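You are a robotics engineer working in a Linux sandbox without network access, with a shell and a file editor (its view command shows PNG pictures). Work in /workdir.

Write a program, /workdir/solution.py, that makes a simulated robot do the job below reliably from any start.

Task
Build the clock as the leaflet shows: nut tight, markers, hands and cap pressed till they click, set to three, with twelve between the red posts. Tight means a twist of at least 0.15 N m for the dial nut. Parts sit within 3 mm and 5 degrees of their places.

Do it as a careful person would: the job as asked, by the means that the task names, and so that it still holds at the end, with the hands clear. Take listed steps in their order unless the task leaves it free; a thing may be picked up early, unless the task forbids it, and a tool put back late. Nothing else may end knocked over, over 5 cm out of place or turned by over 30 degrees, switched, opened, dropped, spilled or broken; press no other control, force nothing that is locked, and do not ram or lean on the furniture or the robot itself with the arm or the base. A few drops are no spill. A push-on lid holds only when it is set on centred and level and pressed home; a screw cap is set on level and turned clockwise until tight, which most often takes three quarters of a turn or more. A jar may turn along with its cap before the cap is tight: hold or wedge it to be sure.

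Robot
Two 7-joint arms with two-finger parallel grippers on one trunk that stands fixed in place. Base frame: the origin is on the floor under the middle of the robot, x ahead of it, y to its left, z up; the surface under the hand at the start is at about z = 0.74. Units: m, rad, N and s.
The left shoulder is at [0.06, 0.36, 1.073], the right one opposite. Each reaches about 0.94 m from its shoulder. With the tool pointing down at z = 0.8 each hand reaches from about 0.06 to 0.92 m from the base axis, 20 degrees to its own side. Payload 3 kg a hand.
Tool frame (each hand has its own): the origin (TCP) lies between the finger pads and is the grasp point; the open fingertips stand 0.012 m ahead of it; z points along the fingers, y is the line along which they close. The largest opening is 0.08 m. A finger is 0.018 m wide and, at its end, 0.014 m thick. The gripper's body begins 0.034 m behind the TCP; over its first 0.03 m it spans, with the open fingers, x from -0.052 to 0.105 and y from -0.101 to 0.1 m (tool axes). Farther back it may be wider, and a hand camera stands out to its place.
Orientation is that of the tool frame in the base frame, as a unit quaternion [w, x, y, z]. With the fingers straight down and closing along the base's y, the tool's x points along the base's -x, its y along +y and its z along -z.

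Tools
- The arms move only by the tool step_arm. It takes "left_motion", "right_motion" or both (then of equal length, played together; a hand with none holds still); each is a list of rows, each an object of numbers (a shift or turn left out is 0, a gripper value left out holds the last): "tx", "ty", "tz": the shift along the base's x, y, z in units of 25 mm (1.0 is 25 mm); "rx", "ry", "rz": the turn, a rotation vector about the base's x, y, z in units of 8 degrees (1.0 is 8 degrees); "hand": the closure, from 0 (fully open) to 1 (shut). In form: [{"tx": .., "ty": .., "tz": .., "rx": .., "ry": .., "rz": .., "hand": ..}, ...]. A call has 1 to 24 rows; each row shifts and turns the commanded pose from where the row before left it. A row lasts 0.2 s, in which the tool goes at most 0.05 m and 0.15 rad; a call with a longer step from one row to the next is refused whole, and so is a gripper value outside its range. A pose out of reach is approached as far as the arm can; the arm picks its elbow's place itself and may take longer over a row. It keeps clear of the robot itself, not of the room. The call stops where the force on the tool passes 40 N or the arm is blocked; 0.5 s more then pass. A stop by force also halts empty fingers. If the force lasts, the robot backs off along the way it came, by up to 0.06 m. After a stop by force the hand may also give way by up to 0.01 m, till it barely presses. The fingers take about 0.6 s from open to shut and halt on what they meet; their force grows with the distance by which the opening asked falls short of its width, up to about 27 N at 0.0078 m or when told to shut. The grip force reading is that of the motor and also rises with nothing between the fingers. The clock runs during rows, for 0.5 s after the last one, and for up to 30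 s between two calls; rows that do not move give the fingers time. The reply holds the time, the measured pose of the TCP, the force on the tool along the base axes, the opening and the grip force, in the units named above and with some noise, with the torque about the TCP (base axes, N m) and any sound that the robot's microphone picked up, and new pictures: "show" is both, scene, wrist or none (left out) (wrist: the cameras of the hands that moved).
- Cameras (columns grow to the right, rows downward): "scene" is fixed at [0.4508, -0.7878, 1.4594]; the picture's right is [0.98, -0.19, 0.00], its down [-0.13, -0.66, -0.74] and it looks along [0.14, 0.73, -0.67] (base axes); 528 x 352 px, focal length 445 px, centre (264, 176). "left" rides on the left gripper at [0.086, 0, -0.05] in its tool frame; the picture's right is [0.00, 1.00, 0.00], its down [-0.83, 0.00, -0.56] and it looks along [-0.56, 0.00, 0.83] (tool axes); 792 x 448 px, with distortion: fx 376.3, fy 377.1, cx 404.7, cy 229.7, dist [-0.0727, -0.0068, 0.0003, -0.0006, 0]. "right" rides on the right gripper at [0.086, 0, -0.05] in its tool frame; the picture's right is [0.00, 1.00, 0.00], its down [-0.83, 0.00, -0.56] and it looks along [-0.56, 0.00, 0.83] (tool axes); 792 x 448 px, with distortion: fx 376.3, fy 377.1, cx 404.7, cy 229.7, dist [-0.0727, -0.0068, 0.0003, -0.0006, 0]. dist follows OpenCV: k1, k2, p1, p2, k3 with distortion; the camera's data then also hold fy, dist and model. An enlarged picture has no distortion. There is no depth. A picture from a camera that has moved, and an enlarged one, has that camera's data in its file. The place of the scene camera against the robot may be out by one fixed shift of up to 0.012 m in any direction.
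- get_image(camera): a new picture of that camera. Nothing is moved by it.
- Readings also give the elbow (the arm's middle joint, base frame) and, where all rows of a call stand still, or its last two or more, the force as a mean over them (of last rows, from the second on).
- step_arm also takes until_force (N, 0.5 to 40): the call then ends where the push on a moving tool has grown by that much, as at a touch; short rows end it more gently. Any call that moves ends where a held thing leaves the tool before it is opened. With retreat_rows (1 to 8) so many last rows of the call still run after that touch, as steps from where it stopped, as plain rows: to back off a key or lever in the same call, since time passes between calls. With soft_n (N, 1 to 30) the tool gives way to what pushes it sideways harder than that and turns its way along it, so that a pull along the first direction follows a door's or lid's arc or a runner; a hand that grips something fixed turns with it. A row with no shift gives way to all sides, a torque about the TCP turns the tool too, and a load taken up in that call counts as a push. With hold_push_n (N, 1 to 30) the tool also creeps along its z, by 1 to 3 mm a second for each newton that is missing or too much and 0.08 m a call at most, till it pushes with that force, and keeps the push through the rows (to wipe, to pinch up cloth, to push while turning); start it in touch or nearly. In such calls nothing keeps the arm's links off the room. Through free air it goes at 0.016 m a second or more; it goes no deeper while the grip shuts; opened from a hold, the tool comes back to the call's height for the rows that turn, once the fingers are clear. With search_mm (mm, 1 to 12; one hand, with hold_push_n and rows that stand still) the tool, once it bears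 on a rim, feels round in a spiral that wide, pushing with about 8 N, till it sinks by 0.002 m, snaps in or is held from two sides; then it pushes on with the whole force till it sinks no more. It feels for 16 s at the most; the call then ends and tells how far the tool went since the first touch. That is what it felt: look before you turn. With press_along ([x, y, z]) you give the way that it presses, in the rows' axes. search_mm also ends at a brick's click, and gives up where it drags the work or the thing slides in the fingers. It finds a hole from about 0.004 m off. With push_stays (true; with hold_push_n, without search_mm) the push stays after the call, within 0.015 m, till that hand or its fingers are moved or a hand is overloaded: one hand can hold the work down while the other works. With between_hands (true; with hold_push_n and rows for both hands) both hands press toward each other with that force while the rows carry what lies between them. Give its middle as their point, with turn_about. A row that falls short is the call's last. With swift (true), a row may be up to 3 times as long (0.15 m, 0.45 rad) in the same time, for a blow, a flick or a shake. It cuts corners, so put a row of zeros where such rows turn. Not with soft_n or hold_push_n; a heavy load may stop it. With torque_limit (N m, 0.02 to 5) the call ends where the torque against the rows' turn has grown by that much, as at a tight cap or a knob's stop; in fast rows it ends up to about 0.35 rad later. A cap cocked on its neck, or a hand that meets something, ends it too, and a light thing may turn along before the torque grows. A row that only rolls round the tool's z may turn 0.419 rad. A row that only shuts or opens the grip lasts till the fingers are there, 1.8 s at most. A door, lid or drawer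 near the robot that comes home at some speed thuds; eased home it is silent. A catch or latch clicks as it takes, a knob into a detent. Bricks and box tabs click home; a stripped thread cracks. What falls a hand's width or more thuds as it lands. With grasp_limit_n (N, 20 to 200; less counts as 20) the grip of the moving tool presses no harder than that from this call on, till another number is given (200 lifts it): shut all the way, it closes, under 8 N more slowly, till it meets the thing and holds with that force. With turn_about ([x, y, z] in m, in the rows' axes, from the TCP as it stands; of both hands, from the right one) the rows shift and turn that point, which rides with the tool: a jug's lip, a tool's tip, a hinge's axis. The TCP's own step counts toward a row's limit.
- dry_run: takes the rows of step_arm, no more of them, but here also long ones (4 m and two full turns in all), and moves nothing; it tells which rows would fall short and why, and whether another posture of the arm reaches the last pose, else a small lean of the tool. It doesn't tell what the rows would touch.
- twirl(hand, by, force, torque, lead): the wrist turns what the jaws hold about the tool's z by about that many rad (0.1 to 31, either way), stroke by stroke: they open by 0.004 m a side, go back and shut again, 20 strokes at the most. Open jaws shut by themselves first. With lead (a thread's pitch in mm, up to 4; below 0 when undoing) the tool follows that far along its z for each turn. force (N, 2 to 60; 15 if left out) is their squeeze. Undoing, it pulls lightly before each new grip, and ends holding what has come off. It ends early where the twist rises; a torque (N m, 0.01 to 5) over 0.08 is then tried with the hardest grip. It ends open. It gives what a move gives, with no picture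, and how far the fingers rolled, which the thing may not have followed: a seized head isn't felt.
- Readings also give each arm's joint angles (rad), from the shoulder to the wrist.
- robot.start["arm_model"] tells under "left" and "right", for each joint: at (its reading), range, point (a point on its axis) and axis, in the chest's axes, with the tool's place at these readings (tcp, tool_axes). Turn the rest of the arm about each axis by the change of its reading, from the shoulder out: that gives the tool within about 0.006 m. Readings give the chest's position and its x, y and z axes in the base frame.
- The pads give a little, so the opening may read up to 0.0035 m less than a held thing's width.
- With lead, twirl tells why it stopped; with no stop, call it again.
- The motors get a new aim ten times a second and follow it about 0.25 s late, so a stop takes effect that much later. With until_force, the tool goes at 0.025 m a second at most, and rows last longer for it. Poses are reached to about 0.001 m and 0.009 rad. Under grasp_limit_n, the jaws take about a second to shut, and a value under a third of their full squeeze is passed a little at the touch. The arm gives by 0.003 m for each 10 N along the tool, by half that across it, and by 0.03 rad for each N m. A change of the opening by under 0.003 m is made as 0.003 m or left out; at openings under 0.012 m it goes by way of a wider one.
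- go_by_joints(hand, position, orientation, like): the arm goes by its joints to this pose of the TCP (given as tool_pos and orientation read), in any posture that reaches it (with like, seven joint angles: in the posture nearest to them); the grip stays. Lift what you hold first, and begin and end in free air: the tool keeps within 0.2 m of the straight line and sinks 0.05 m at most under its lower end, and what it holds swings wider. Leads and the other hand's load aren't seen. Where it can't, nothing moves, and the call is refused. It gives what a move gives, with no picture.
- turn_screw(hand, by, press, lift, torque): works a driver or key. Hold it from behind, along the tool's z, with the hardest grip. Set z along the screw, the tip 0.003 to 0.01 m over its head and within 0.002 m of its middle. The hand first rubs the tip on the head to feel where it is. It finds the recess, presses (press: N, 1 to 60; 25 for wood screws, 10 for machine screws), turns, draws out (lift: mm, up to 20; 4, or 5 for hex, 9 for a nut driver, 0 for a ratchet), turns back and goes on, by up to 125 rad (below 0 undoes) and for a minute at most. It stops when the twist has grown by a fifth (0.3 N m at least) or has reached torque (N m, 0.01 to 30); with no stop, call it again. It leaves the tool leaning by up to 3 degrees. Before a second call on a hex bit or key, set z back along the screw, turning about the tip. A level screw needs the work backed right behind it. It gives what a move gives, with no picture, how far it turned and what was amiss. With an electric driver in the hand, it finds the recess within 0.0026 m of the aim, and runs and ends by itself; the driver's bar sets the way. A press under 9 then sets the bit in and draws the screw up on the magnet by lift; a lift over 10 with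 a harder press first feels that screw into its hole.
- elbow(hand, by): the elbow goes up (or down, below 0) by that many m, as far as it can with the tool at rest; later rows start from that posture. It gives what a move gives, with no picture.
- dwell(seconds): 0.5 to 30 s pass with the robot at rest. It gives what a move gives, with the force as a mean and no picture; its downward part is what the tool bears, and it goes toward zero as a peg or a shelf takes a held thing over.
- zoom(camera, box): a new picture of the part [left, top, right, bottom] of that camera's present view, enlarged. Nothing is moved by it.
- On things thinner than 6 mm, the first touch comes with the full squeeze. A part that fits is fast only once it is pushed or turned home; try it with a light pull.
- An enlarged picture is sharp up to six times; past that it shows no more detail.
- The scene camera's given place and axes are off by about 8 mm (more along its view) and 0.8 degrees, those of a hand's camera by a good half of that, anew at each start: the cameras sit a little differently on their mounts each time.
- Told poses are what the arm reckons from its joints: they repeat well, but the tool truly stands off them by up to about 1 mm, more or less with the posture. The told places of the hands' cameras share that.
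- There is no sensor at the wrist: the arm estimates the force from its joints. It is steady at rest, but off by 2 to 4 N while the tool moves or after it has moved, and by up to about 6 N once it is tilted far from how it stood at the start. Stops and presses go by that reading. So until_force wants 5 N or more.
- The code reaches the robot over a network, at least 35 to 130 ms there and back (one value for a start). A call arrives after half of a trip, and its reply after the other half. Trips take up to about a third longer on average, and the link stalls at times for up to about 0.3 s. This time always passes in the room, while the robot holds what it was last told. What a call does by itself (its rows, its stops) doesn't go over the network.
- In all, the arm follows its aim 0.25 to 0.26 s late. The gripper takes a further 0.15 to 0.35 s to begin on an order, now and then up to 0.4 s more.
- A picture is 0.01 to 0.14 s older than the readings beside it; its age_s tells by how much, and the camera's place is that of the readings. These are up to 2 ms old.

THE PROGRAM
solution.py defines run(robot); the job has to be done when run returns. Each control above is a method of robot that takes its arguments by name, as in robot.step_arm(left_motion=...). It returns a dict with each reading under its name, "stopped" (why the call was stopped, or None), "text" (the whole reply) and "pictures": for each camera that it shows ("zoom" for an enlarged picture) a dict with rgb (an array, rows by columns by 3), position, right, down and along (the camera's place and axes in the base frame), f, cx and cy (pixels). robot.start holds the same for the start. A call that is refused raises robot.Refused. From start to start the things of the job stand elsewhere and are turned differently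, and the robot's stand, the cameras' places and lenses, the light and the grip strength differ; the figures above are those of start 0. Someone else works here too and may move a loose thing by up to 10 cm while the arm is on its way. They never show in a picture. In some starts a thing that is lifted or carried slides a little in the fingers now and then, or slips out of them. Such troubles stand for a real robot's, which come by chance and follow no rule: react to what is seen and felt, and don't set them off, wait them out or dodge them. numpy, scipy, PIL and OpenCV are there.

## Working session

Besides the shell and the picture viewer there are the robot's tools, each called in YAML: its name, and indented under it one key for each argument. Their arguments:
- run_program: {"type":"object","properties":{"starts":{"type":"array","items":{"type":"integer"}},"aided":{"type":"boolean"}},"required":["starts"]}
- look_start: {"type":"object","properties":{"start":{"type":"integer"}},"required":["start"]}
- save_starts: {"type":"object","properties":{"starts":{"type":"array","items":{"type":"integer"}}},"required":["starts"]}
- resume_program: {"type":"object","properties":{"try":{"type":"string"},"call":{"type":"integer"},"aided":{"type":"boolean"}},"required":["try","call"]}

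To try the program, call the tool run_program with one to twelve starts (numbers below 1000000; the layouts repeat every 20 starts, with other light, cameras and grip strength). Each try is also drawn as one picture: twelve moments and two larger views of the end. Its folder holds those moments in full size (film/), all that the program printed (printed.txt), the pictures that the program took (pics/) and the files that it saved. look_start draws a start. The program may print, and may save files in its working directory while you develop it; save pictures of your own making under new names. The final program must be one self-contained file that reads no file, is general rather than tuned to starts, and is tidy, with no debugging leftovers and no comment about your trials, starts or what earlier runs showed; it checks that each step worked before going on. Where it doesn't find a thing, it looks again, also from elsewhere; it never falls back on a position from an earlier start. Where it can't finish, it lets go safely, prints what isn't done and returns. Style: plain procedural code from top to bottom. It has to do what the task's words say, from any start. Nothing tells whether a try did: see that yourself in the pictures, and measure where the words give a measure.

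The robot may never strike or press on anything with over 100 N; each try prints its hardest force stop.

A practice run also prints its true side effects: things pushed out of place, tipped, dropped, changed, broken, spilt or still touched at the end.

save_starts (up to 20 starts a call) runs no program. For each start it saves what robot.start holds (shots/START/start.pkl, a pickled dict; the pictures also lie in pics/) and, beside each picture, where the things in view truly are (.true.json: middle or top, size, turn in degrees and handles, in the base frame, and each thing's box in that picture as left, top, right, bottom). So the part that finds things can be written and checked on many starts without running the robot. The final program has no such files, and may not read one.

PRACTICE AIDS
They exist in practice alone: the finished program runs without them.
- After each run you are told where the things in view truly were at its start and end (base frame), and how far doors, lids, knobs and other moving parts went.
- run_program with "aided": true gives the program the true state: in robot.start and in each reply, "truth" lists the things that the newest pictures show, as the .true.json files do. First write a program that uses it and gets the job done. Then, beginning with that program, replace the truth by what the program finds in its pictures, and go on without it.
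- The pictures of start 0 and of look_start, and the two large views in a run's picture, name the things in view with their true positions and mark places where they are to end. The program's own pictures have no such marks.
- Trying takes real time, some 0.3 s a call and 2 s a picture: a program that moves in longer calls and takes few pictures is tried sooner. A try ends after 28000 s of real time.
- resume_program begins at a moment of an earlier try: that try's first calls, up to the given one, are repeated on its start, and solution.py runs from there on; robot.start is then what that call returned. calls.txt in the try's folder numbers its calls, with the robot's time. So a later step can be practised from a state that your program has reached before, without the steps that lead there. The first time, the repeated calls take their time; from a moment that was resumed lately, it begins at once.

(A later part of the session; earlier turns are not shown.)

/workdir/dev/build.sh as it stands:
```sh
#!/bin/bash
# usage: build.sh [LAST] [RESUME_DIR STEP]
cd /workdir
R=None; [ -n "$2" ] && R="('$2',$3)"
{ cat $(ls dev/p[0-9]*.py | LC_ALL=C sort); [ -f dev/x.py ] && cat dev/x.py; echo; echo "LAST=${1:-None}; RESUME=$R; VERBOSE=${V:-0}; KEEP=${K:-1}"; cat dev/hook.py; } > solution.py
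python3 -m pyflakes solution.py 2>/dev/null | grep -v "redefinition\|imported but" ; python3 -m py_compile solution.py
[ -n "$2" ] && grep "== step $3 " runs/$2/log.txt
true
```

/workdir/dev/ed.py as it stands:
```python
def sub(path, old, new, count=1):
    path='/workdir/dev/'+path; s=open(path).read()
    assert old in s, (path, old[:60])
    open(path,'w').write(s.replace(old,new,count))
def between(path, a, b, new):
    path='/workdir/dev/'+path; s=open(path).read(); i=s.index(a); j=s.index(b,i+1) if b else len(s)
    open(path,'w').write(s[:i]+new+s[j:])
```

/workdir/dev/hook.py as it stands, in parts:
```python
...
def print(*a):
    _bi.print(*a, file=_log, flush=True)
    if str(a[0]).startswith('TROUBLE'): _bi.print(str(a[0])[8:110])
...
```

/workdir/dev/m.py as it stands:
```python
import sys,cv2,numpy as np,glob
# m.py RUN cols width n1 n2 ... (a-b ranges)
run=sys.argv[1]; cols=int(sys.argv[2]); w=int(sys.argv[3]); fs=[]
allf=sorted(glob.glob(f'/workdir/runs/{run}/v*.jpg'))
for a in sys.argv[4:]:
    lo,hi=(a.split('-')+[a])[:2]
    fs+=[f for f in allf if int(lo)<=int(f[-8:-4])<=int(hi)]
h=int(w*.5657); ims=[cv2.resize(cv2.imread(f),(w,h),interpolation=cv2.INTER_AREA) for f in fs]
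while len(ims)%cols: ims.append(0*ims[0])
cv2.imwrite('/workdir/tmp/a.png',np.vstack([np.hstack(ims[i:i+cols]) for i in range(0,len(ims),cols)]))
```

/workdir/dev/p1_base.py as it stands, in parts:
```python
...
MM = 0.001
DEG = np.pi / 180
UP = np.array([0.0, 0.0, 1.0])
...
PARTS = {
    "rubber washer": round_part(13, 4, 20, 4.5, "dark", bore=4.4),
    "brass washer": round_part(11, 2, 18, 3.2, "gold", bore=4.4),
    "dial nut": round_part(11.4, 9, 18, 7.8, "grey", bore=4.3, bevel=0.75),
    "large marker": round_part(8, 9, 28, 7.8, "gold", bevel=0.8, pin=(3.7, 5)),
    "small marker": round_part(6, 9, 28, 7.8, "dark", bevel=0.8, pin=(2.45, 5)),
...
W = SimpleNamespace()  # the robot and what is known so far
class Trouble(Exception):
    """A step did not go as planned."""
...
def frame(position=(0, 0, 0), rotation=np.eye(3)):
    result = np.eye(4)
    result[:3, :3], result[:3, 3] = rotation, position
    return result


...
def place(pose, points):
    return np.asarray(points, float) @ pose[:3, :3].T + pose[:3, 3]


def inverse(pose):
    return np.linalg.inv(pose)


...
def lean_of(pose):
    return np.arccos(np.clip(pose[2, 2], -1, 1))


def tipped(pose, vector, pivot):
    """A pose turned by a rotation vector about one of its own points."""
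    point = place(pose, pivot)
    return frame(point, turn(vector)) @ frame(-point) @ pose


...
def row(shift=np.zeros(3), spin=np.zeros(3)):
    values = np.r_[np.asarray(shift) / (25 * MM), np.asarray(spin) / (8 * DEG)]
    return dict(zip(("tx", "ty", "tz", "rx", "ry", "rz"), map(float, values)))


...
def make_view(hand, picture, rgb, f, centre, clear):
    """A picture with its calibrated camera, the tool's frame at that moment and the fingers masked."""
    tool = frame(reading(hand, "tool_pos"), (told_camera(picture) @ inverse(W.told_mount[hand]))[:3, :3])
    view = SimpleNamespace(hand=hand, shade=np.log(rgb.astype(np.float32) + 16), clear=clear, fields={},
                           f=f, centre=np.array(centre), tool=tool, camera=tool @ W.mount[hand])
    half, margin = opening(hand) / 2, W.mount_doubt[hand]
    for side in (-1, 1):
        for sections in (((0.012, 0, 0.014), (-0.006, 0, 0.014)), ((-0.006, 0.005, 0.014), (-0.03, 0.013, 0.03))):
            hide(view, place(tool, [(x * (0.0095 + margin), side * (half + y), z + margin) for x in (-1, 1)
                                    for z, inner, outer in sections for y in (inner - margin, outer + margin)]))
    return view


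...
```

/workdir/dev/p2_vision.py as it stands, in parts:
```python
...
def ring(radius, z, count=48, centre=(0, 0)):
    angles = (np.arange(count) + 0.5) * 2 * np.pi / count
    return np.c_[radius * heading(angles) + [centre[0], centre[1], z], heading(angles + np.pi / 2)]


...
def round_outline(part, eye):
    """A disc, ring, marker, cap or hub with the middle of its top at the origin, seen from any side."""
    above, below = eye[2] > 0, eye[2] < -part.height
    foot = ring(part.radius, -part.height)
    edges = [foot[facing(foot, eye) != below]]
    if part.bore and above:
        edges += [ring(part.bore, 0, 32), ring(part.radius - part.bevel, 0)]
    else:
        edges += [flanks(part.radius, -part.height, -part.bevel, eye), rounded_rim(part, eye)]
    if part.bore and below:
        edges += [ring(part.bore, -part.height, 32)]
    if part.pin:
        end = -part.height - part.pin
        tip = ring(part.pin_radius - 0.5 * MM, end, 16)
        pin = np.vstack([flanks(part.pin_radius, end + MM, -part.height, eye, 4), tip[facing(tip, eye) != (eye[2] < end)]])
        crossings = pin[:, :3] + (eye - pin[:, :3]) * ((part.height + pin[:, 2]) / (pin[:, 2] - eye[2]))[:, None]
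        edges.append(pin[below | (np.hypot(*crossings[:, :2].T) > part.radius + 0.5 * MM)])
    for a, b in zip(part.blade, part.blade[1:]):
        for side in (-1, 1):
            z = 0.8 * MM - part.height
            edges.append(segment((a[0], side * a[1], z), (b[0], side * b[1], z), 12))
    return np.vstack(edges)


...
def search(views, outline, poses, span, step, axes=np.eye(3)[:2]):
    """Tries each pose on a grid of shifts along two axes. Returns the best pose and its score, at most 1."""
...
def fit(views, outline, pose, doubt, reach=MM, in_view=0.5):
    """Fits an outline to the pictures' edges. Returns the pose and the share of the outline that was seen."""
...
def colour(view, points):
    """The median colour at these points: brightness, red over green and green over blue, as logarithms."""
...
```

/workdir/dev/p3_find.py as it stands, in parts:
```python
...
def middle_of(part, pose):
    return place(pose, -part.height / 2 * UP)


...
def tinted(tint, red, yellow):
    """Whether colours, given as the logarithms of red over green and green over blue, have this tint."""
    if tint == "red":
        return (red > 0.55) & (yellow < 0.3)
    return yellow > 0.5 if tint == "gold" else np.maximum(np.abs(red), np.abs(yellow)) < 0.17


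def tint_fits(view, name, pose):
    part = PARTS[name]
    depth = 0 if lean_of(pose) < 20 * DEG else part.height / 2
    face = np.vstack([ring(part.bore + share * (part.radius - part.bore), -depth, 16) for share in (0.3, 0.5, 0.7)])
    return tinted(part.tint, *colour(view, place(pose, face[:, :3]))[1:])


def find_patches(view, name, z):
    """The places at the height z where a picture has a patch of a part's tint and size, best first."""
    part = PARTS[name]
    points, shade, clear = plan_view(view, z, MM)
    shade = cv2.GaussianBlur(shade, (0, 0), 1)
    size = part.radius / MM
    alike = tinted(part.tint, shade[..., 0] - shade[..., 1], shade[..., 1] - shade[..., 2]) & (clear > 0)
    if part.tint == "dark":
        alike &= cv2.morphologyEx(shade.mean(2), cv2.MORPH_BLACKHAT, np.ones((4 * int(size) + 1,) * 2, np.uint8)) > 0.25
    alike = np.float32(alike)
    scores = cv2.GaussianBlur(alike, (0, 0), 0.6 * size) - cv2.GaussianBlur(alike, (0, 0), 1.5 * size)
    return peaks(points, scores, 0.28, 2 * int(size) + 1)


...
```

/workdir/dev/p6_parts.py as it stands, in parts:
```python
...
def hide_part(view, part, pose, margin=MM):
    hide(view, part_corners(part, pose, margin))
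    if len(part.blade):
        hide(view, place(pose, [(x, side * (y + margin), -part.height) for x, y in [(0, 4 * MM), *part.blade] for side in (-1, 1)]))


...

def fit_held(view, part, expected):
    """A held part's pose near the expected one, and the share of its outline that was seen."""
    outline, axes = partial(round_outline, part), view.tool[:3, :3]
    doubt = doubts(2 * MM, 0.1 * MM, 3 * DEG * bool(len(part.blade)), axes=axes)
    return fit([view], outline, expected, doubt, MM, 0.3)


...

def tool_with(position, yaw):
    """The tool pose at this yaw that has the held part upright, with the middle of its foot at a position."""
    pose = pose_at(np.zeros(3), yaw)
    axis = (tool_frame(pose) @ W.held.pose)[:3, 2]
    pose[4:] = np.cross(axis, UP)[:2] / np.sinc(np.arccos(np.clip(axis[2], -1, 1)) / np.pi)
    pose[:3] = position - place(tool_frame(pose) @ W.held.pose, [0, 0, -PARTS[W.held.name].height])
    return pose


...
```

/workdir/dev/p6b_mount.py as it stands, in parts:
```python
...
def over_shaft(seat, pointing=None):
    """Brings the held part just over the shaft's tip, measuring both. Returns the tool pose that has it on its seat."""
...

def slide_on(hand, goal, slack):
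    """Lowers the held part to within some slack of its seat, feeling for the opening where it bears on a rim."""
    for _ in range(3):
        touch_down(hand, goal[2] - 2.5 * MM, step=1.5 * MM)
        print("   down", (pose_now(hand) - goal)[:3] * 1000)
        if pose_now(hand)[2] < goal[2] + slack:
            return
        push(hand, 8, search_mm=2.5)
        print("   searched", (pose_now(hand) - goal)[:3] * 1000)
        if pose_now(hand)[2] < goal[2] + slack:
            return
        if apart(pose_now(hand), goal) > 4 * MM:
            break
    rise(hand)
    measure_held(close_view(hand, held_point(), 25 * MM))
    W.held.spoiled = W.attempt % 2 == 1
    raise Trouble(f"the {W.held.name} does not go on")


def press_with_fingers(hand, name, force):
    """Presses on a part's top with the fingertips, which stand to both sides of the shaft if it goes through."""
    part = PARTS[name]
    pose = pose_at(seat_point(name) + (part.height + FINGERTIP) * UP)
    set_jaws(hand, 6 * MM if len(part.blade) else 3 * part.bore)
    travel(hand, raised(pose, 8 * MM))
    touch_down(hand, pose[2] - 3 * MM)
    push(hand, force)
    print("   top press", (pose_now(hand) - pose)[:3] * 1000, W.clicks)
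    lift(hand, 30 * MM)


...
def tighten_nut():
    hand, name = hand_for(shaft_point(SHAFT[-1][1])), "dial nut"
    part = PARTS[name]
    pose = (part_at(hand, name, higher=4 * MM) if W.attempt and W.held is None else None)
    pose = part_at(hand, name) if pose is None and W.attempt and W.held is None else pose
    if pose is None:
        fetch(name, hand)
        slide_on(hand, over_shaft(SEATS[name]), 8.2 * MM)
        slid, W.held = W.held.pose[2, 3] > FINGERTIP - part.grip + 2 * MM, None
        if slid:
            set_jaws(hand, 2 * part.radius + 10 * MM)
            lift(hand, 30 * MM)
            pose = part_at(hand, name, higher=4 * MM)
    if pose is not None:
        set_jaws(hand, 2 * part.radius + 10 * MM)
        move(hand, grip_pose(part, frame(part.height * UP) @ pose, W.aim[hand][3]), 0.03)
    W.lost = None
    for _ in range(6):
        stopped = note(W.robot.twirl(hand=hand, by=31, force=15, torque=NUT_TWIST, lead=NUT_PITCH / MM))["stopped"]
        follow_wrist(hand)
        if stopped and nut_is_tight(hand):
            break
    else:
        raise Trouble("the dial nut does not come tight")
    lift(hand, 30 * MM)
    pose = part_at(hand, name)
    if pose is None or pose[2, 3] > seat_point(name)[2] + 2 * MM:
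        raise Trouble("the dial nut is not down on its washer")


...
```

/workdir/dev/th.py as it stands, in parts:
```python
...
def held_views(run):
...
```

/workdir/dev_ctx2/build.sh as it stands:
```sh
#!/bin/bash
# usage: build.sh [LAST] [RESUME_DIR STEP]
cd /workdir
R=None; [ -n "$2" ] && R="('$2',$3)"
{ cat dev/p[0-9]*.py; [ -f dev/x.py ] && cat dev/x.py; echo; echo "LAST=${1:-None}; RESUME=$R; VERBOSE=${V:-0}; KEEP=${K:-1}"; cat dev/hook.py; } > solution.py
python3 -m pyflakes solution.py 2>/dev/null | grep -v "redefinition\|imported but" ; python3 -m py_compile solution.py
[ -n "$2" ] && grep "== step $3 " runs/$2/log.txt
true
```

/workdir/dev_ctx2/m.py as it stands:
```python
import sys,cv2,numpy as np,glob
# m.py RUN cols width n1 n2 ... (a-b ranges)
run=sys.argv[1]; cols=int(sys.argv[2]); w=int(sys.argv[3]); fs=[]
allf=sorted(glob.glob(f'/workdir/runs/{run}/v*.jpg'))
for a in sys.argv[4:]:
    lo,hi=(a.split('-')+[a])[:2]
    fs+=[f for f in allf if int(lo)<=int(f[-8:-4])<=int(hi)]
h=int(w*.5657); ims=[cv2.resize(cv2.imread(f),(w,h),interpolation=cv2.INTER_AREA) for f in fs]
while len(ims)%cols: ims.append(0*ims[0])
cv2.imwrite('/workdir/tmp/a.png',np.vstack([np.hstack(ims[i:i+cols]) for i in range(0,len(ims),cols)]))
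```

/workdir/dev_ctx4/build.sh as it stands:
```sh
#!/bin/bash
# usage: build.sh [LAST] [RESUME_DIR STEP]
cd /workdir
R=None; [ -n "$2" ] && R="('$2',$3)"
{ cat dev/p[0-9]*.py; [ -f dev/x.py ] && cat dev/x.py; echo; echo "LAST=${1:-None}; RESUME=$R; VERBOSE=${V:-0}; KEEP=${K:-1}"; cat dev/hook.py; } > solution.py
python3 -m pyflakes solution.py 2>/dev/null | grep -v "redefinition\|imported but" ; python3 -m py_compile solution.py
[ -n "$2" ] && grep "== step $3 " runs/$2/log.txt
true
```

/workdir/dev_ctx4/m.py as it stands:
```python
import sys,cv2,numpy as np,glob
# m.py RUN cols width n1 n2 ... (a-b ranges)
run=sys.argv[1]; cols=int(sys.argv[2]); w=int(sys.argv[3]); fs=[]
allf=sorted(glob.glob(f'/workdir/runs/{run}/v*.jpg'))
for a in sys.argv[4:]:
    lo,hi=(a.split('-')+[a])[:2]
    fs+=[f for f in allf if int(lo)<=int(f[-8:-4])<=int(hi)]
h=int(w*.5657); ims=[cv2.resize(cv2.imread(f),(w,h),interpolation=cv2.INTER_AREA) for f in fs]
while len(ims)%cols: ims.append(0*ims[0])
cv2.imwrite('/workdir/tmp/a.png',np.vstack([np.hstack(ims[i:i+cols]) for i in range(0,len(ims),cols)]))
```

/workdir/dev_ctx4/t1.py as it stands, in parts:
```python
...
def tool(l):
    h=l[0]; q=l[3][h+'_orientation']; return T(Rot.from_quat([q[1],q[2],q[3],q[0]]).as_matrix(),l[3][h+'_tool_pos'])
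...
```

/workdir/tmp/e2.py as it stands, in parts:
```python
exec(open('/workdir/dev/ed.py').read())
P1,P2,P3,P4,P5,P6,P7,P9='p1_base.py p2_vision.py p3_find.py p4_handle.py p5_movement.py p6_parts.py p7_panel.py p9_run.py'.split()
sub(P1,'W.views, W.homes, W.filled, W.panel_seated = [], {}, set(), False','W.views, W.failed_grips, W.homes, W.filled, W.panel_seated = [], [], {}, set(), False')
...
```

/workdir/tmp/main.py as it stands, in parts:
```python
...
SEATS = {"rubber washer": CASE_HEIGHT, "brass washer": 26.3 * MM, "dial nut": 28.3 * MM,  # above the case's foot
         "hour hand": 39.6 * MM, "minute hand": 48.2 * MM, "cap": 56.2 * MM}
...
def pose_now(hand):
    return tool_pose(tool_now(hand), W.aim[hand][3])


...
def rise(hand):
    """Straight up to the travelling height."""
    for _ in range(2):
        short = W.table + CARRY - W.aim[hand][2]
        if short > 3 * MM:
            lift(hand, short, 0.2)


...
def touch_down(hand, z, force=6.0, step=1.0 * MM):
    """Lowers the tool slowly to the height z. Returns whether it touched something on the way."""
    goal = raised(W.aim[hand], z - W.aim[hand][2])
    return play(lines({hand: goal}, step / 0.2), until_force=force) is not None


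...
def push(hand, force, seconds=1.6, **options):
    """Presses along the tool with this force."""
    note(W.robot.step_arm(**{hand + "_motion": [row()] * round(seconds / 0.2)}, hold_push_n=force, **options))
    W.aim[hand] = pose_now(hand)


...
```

View /workdir/tmp/a.png

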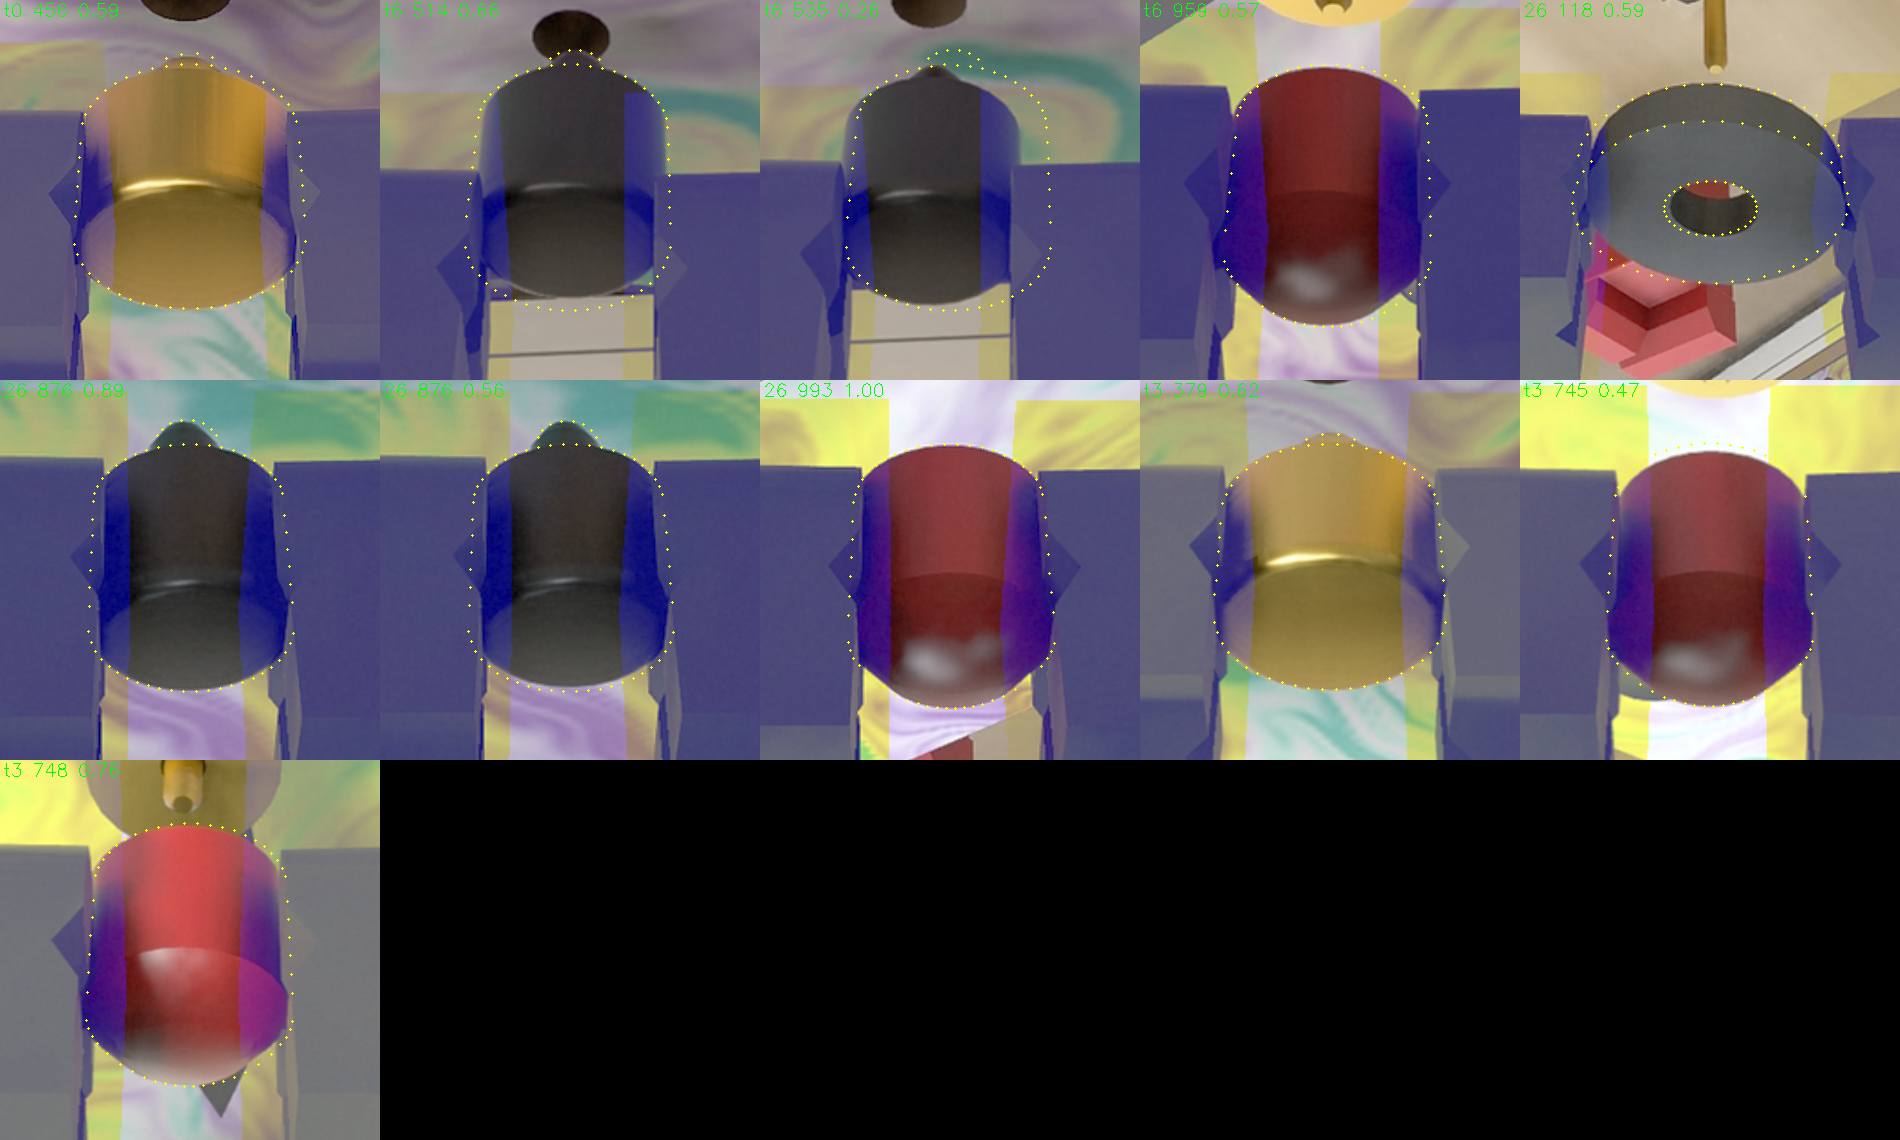

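```bash
cd /workdir && cat > tmp/e.py <<'EOF'
exec(open('/workdir/dev/ed.py').read())
sub('p1_base.py','for y in (inner - margin, outer + margin)','for y in (inner - margin / 4, outer + margin)')
sub('th.py','for y in (inner - margin, outer + margin)','for y in (inner - margin/4, outer + margin)')
sub('p2_vision.py','tip = ring(part.pin_radius - 0.5 * MM, end, 16)','tip = ring(part.pin_radius - MM, end, 12)')
between('p6_parts.py','def fit_held','def tool_with','''def fit_held(view, part, pose, across, along, tip=0.0):
    """Fits a part between the pads, given how far it may be off across and along the fingers and how far tipped."""
    doubt = np.diag([across, 0.4 * MM, along, 0, tip, 3 * DEG * bool(len(part.blade))]) @ np.kron(np.eye(2), view.tool[:3, :3].T)
    return fit([view], partial(round_outline, part), pose, doubt, 1.5 * MM, 0.35)


def fit_slid(view, part, expected, tips):
    """Fits a part that has slid along the fingers and may have tipped by one of these angles."""
    axes = view.tool[:3, :3]
    poses = [frame(slide * axes[:, 2]) @ tipped(expected, tip * axes[:, 1], -part.height / 2 * UP)
             for tip in tips for slide in np.arange(-3 * MM, 9 * MM, 0.4 * MM)]
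    pose = search([view], partial(round_outline, part), poses, 0.4 * MM, 0.4 * MM, [axes[:, 1], np.zeros(3)])[0]
    return fit_held(view, part, pose, 0.5 * MM, 2 * MM, 5 * DEG * (len(tips) > 1))


def measure_held(view):
    """Measures again how the part sits in the jaws, and masks it in the picture."""
    name, expected = W.held.name, view.tool @ W.held.pose
    part = PARTS[name]
    pose, seen = fit_held(view, part, expected, 2 * MM, 0.1 * MM)
    off = (pose - expected)[:3, 3] @ view.tool[:3, 0]
    pose[:3, 3] -= off / 2 * view.tool[:3, 0]
    print("   held", round(off * 1000, 2), (inverse(view.tool) @ pose)[:3, 3] * 1000, round(seen, 2))
    seen *= abs(off) < 2 * MM
    for tips, margin in (([0.0], 0.1), (np.arange(-24, 25, 4) * DEG, 0.2)):
        if seen < 0.6:
            slid, slid_seen = fit_slid(view, part, expected, tips)
            print("   SLID?", view.tool[:3, :3].T @ (middle_of(part, slid) - middle_of(part, expected)) * 1000, round(lean_of(slid) / DEG), round(slid_seen, 2))
            if slid_seen > max(seen + margin, 0.6):
                pose, seen = slid, slid_seen
    if seen < 0.45 or not tint_fits(view, name, pose):
        W.held.spoiled = True
        raise Trouble(f"the {name} is not to be made out in the fingers")
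    W.held.pose = inverse(view.tool) @ pose
    hide_part(view, part, pose)


''')
between('p3_find.py','def tint_fits','def find_patches','''def tint_fits(view, name, pose):
    part = PARTS[name]
    depth = 0 if lean_of(pose) < 20 * DEG else part.height / 2
    face = np.vstack([ring(part.bore + share * (part.radius - part.bore), -depth, 16) for share in (0.3, 0.5, 0.7)])
    light, red, yellow = colour(view, place(pose, face[:, :3]))
    bright = np.percentile(view.shade[::8, ::8].mean(2), 85)
    return tinted(part.tint, red, yellow) and (part.tint != "dark" or light < bright - 0.3)


''')
EOF
python3 tmp/e.py
cat > dev/t9.py <<'EOF'
exec(open('dev/th.py').read())
import collections
R=collections.defaultdict(list)
for run in sys.argv[1:]:
    for n,name,v,q in held_views(run):
        part=PARTS[name]
        if lean_of(v.tool@q)>8*DEG: continue
        e=v.tool@q
        p,s=main.fit_held(v,part,e,2*MM,.1*MM); row=[s,tint_fits(v,name,p)]
        for d in (1.5,3,5):
            e2=frame(-d*MM*v.tool[:3,2])@p
            s2=main.fit_held(v,part,e2,2*MM,.1*MM)[1]; p3,s3=main.fit_slid(v,part,e2,[0.]); row+=[s2,s3,np.linalg.norm((p3-p)[:3,3])*1000]
        p4,s4=main.fit_slid(v,part,p,np.arange(-24,25,4)*DEG); row+=[s4,lean_of(p4)/DEG]
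        row+=[colour(v,place(p,ring(part.bore+.5*(part.radius-part.bore),0,16)[:,:3]))[0]-np.percentile(v.shade[::8, ::8].mean(2), 85)]
        R[name].append(row)
        if s<.65 or not row[1] or max(row[4],row[7],row[10])>.8: print(run,n,name,np.round(row,2))
for k,r in R.items(): print(k,len(r),np.round(np.min(r,0),2),np.round(np.max(r,0),2),sep='\n   ')
EOF
time python3 dev/t9.py 025_start3 025_start9 025_start26 024_start0 024_start6
```

```text
025_start9 358 dial nut [ 0.57  1.    0.79  0.86  0.52  0.4   0.57  0.36  0.06  0.57  0.36  0.57  6.44 -0.69]
025_start26 118 rubber washer [ 0.54  1.    0.59  0.54  0.37  0.15  0.53  0.36  0.22  0.53  0.36  0.59  1.65 -0.82]
025_start26 121 rubber washer [ 0.51  1.    0.44  0.49  0.49  0.19  0.51  0.49  0.16  0.51  0.49  0.53  1.81 -0.88]
025_start26 517 small marker [0.55 0.   0.68 0.62 0.55 0.37 0.62 0.55 0.22 0.62 0.55 0.71 4.02 0.06]
025_start26 876 small marker [ 0.65  1.    0.57  0.66  0.11  0.23  0.66  0.11  0.23  0.66  0.11  1.    3.99 -1.51]
025_start26 921 hour hand [ 0.64  1.    0.69  0.64  0.23  0.18  0.64  0.24  0.15  0.64  0.24  0.81  0.45 -1.01]
024_start6 514 small marker [ 0.34  1.    0.21  0.56  3.55  0.    0.53  3.54  0.33  0.53  3.54  0.62  3.15 -0.44]
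024_start6 535 small marker [ 0.34  1.    0.35  0.39  0.1   0.45  0.36  0.11  0.1   0.36  0.11  0.7   9.49 -1.48]
024_start6 878 hour hand [ 0.65  1.    0.64  0.67  0.22  0.25  0.67  0.23  0.13  0.67  0.23  0.82  0.78 -0.98]
024_start6 959 cap [ 0.48  1.    0.5   0.92  0.42  0.3   0.92  0.42  0.35  0.92  0.42  0.63 14.75 -1.73]
024_start6 962 cap [ 0.48  1.    0.5   0.89  0.51  0.3   0.89  0.52  0.08  0.89  0.52  0.67 14.81 -1.5 ]
024_start6 972 cap [ 0.48  1.    0.15  0.88  0.42  0.19  0.88  0.42  0.23  0.88  0.42  0.68 13.95 -1.75]
024_start6 975 cap [ 0.52  1.    0.69  0.93  0.43  0.41  0.93  0.44  0.04  0.93  0.44  0.7  13.71 -1.48]
rubber washer
   10
   [ 0.51  1.    0.43  0.49  0.03  0.04  0.51  0.02  0.14  0.51  0.02  0.53  0.02 -1.25]
   [ 0.85  1.    0.62  0.83  0.49  0.25  0.83  0.49  0.22  0.83  0.49  0.82  1.81 -0.82]
brass washer
   10
   [ 0.76  1.    0.23  0.76  0.06  0.05  0.76  0.06  0.08  0.76  0.06  0.76  0.03 -1.25]
   [ 0.81  1.    0.36  0.83  0.56  0.36  0.83  0.56  0.24  0.83  0.56  0.81  0.48 -0.22]
dial nut
   11
   [ 0.57  1.    0.24  0.73  0.02  0.    0.57  0.02  0.06  0.57  0.02  0.57  0.09 -0.8 ]
   [0.84 1.   0.79 0.86 0.52 0.4  0.83 0.43 0.28 0.83 0.43 0.83 6.44 0.09]
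large marker
   16
   [ 0.7   1.    0.3   0.73  0.01  0.    0.73  0.04  0.03  0.73  0.04  0.83  0.07 -1.17]
   [ 0.97  1.    0.71  1.    0.57  0.27  1.    0.43  0.31  1.    0.43  0.97  2.05 -0.68]
small marker
   38
   [ 0.34  0.    0.21  0.39  0.02  0.    0.36  0.03  0.    0.36  0.03  0.62  0.19 -1.82]
   [0.97 1.   0.96 0.97 3.55 0.6  0.97 3.54 0.55 0.97 3.54 1.   9.49 0.06]
hour hand
   8
   [ 0.64  1.    0.41  0.64  0.11  0.18  0.64  0.11  0.13  0.64  0.11  0.8   0.35 -1.18]
   [ 0.88  1.    0.71  0.87  0.57  0.46  0.87  0.57  0.45  0.87  0.57  0.87  0.9  -0.98]
minute hand
   8
   [ 0.69  1.    0.19  0.69  0.06  0.22  0.69  0.06  0.22  0.69  0.06  0.73  0.17 -1.16]
   [ 0.79  1.    0.59  0.79  0.21  0.52  0.79  0.22  0.45  0.79  0.22  0.87  2.26 -0.15]
cap
   8
   [ 0.48  1.    0.15  0.88  0.19  0.15  0.88  0.18  0.04  0.88  0.18  0.59 13.71 -1.83]
   [ 1.    1.    0.69  1.    0.51  0.41  1.    0.52  0.46  1.    0.52  0.78 21.87 -1.48]
real	0m36.483s
user	0m36.000s
sys	0m0.252s
```

```bash
cd /workdir && cat > tmp/e.py <<'EOF'
exec(open('/workdir/dev/ed.py').read())
sub('p6_parts.py','max(seen + margin, 0.6)','max(seen + margin, 0.55)')
sub('p6_parts.py','if seen < 0.45 or not tint_fits','if seen < 0.35 or not tint_fits')
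between('p6b_mount.py','def slide_on','def press_with_fingers','''def slide_on(hand, goal, slack, caught=0.0):
    """Lowers the held part to within some slack of its seat, feeling for the opening if it bears on a rim.
    Otherwise it is lifted off again, unless it is low enough to have been caught."""
    def within(height):
        print("   down", (pose_now(hand) - goal)[:3] * 1000)
        return W.clicks or pose_now(hand)[2] < goal[2] + height

    touch_down(hand, goal[2] - 2.5 * MM, step=1.5 * MM)
    if within(slack):
        return
    push(hand, 8, search_mm=2.5)
    if not within(slack):
        touch_down(hand, goal[2] - 2.5 * MM, step=1.5 * MM)
    if within(max(slack, caught)):
        return
    rise(hand)
    W.held.spoiled = W.attempt % 2 == 1
    raise Trouble(f"the {W.held.name} does not go on")


''')
sub('p6b_mount.py','over_shaft(SEATS[name]), 8.2 * MM)','over_shaft(SEATS[name]), 8.2 * MM, 13 * MM)')
EOF
python3 tmp/e.py; awk '/== step 4/{on=1} /== step 5/{on=0} on' runs/025_start3/log.txt | grep -v "^  #" | cut -c1-140;  awk '/== step 4/{on=1} /== step 5/{on=0} on' runs/025_start3/log.txt | grep "^  #" | tail -14 | cut -c1-150
```

```text
== step 4 panel call 127 real 117 elbow y 0.36
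   shaft [ 0.68 -0.25 -0.03] 0.79
   panel [ 738.87 -350.16  795.76] [ 0.19 -0.07 -4.84] 1.0
   panel [ 718.45 -325.48  795.58] [ 0.05 -0.04 -4.35] 1.0
   spare [(np.float64(0.017), 38), (np.float64(0.158), 118)]
   carried [ 718.41 -326.68  796.2 ] [-0.04 -1.2   0.62] [ 0.06 -0.02 -4.43] 0.87
   squeeze [16.18 15.05] 10
   carried [ 720.   -327.05  796.52] [ 1.55 -1.57  0.94] [-0.67 -0.05 -5.22] 0.78
   carried [ 719.7  -326.33  853.77] [-0.3   0.72 -1.86] [-1.26  0.06 -5.23] 0.76
   carried [636.74 -61.98 857.13] [0.15 0.36 1.5 ] [ 0.92 -0.13  4.58] 0.78
   carried [636.78 -62.12 843.11] [ 0.2   0.22 -0.52] [0.1  0.28 4.22] 0.78
   carried [636.34 -62.62 819.24] [-0.25 -0.28 -0.18] [-0.19  0.24  4.31] 0.75
   carried [636.39 -61.79 813.99] [-0.2   0.55 -0.43] [-0.15  0.01  4.31] 0.75
   carried [636.78 -62.47 808.04] [ 0.19 -0.13  0.42] [ 0.19 -0.17  4.22] 0.77
   carried [636.27 -62.72 802.45] [-0.32 -0.38 -0.17] [ 0.22 -0.13  4.3 ] 0.75
   panel [636.07 -61.91 800.98] [ 0.05 -0.03 94.44] 0.99
  #188 t260 step_arm 10  l [ 687.4 -218.9  850.8] F[-1. 14. -2.] w0.0 r [ 698.9 -423.9  854.7] F[  1. -14.  -1.] w80.0 
  #191 t267 step_arm 24  l [594.7  18.2 856.9] F[-3. 14. -1.] w0.0 r [ 637.8 -182.3  854.1] F[  3. -15.  -0.] w80.0 
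  #192 t268 step_arm 2  l [587.   38.7 857.8] F[-4. 14. -1.] w0.0 r [ 633.2 -161.5  853.9] F[  4. -14.  -1.] w80.0 
  #195 t272 step_arm 6  l [587.1  39.  842.1] F[-2. 14. -2.] w0.0 r [ 631.8 -161.3  842.2] F[  3. -13.   1.] w80.0 
  #198 t275 step_arm 9  l [587.1  38.4 818.1] F[-3. 15. -2.] w0.0 r [ 631.7 -161.8  818.9] F[  3. -12.   1.] w80.0 
  #201 t278 step_arm 2  l [587.2  38.9 812.8] F[-4. 15. -1.] w0.0 r [ 631.6 -161.3  813.2] F[  2. -14.   1.] w80.0 
  #204 t280 step_arm 3  l [587.7  38.5 807.2] F[-2. 14. -2.] w0.0 r [ 631.9 -162.   806.8] F[  3. -14.   1.] w80.0 
  #207 t283 step_arm 3  l [587.2  38.3 801.8] F[-2. 13. -1.] w0.0 r [ 631.5 -162.1  801.3] F[  3. -12.   1.] w80.0 
  #210 t286 step_arm 6  l [585.3  41.2 803.8] F[ 1. -1. -2.] w0.0 r [ 631.4 -164.5  801.3] F[ 1.  2. -1.] w80.0 
  #211 t288 step_arm 6  l [585.1  42.2 909.4] F[ 2. -0. -1.] w0.0 r [ 631.7 -165.3  911. ] F[ 0.  2. -2.] w80.0 
  #212 t291 step_arm 11  l [ 500.2  349.4 1200.3] F[ 0. -2.  1.] w0.0 
  #213 t296 go_by_joints 0 [ 0.   -0.38  0.02  2.14  0.01  1.38  0.02] l [ 499.7  350.2 1200.3] F[ 2. -0.  0.] w0.0 
  #214 t298 step_arm 4  r [630.1 -60.9 947.4] F[ 1. -0. -0.] w80.0 
  #215 t301 go_by_joints 0 [0.4  0.56 0.06 1.57 0.09 1.26 0.42] r [630.  -60.7 946.7] F[ 0.  0. -1.] w80.0 
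```

```bash
cd /workdir && python3 dev/m.py 025_start3 2 800 186-197
```

```text
(no output)
```

View /workdir/tmp/a.png

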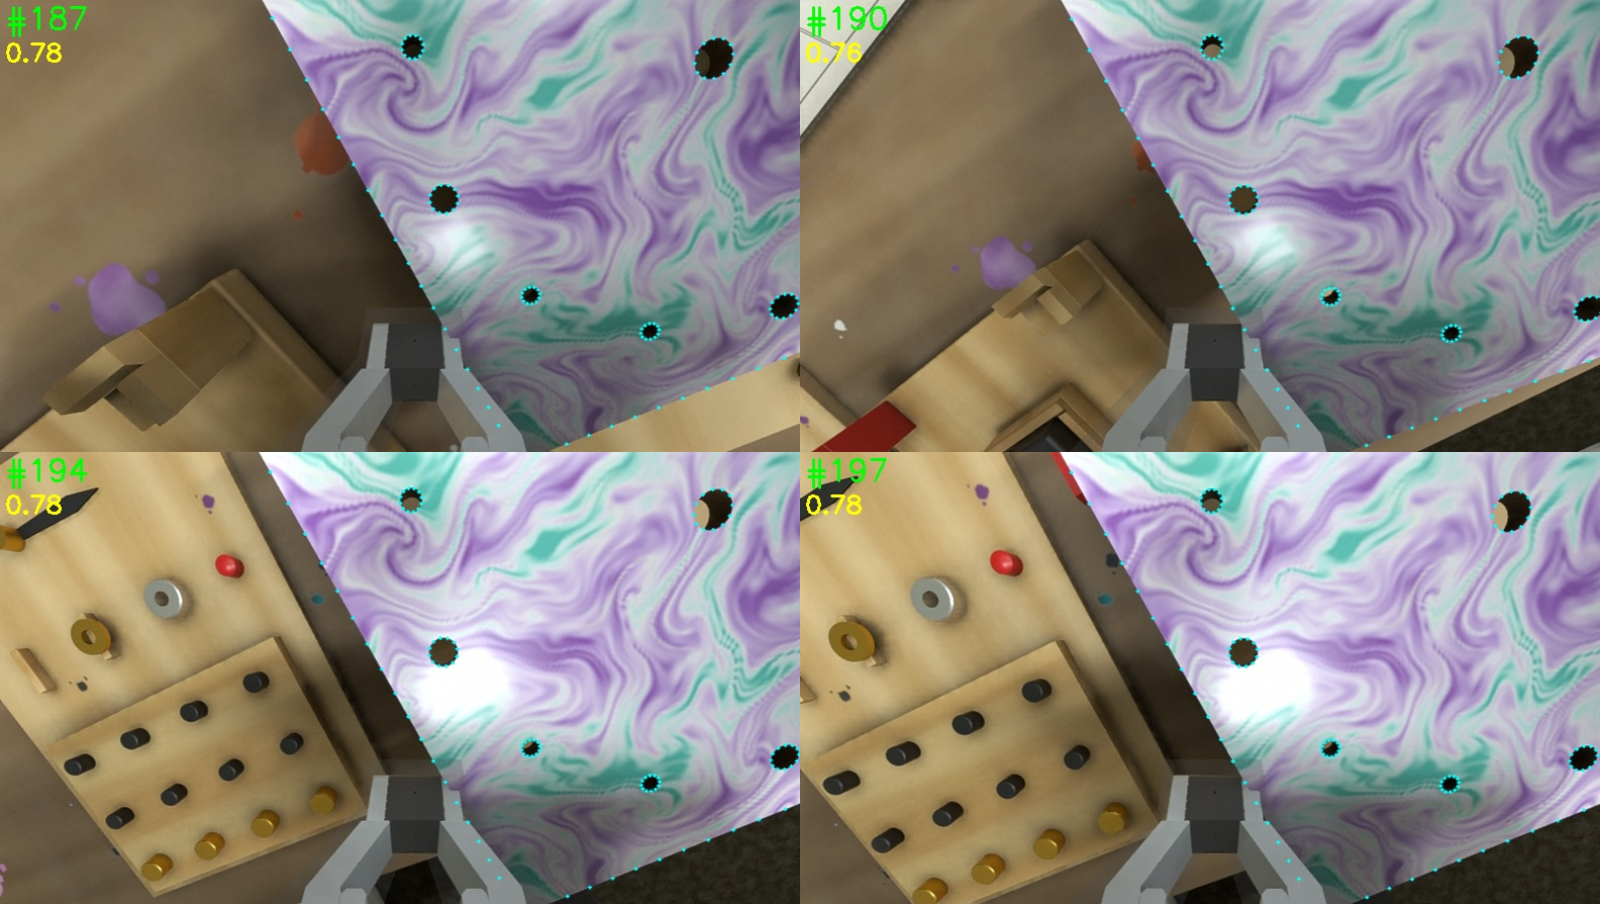

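```bash
cd /workdir && df -h /workdir | tail -1; du -sh runs/025_start3; nproc; ls dev/x.py 2>/dev/null; dev/build.sh
```

```text
/dev/vda        252G  6.3G   75G   8% /
818M	runs/025_start3
2
```

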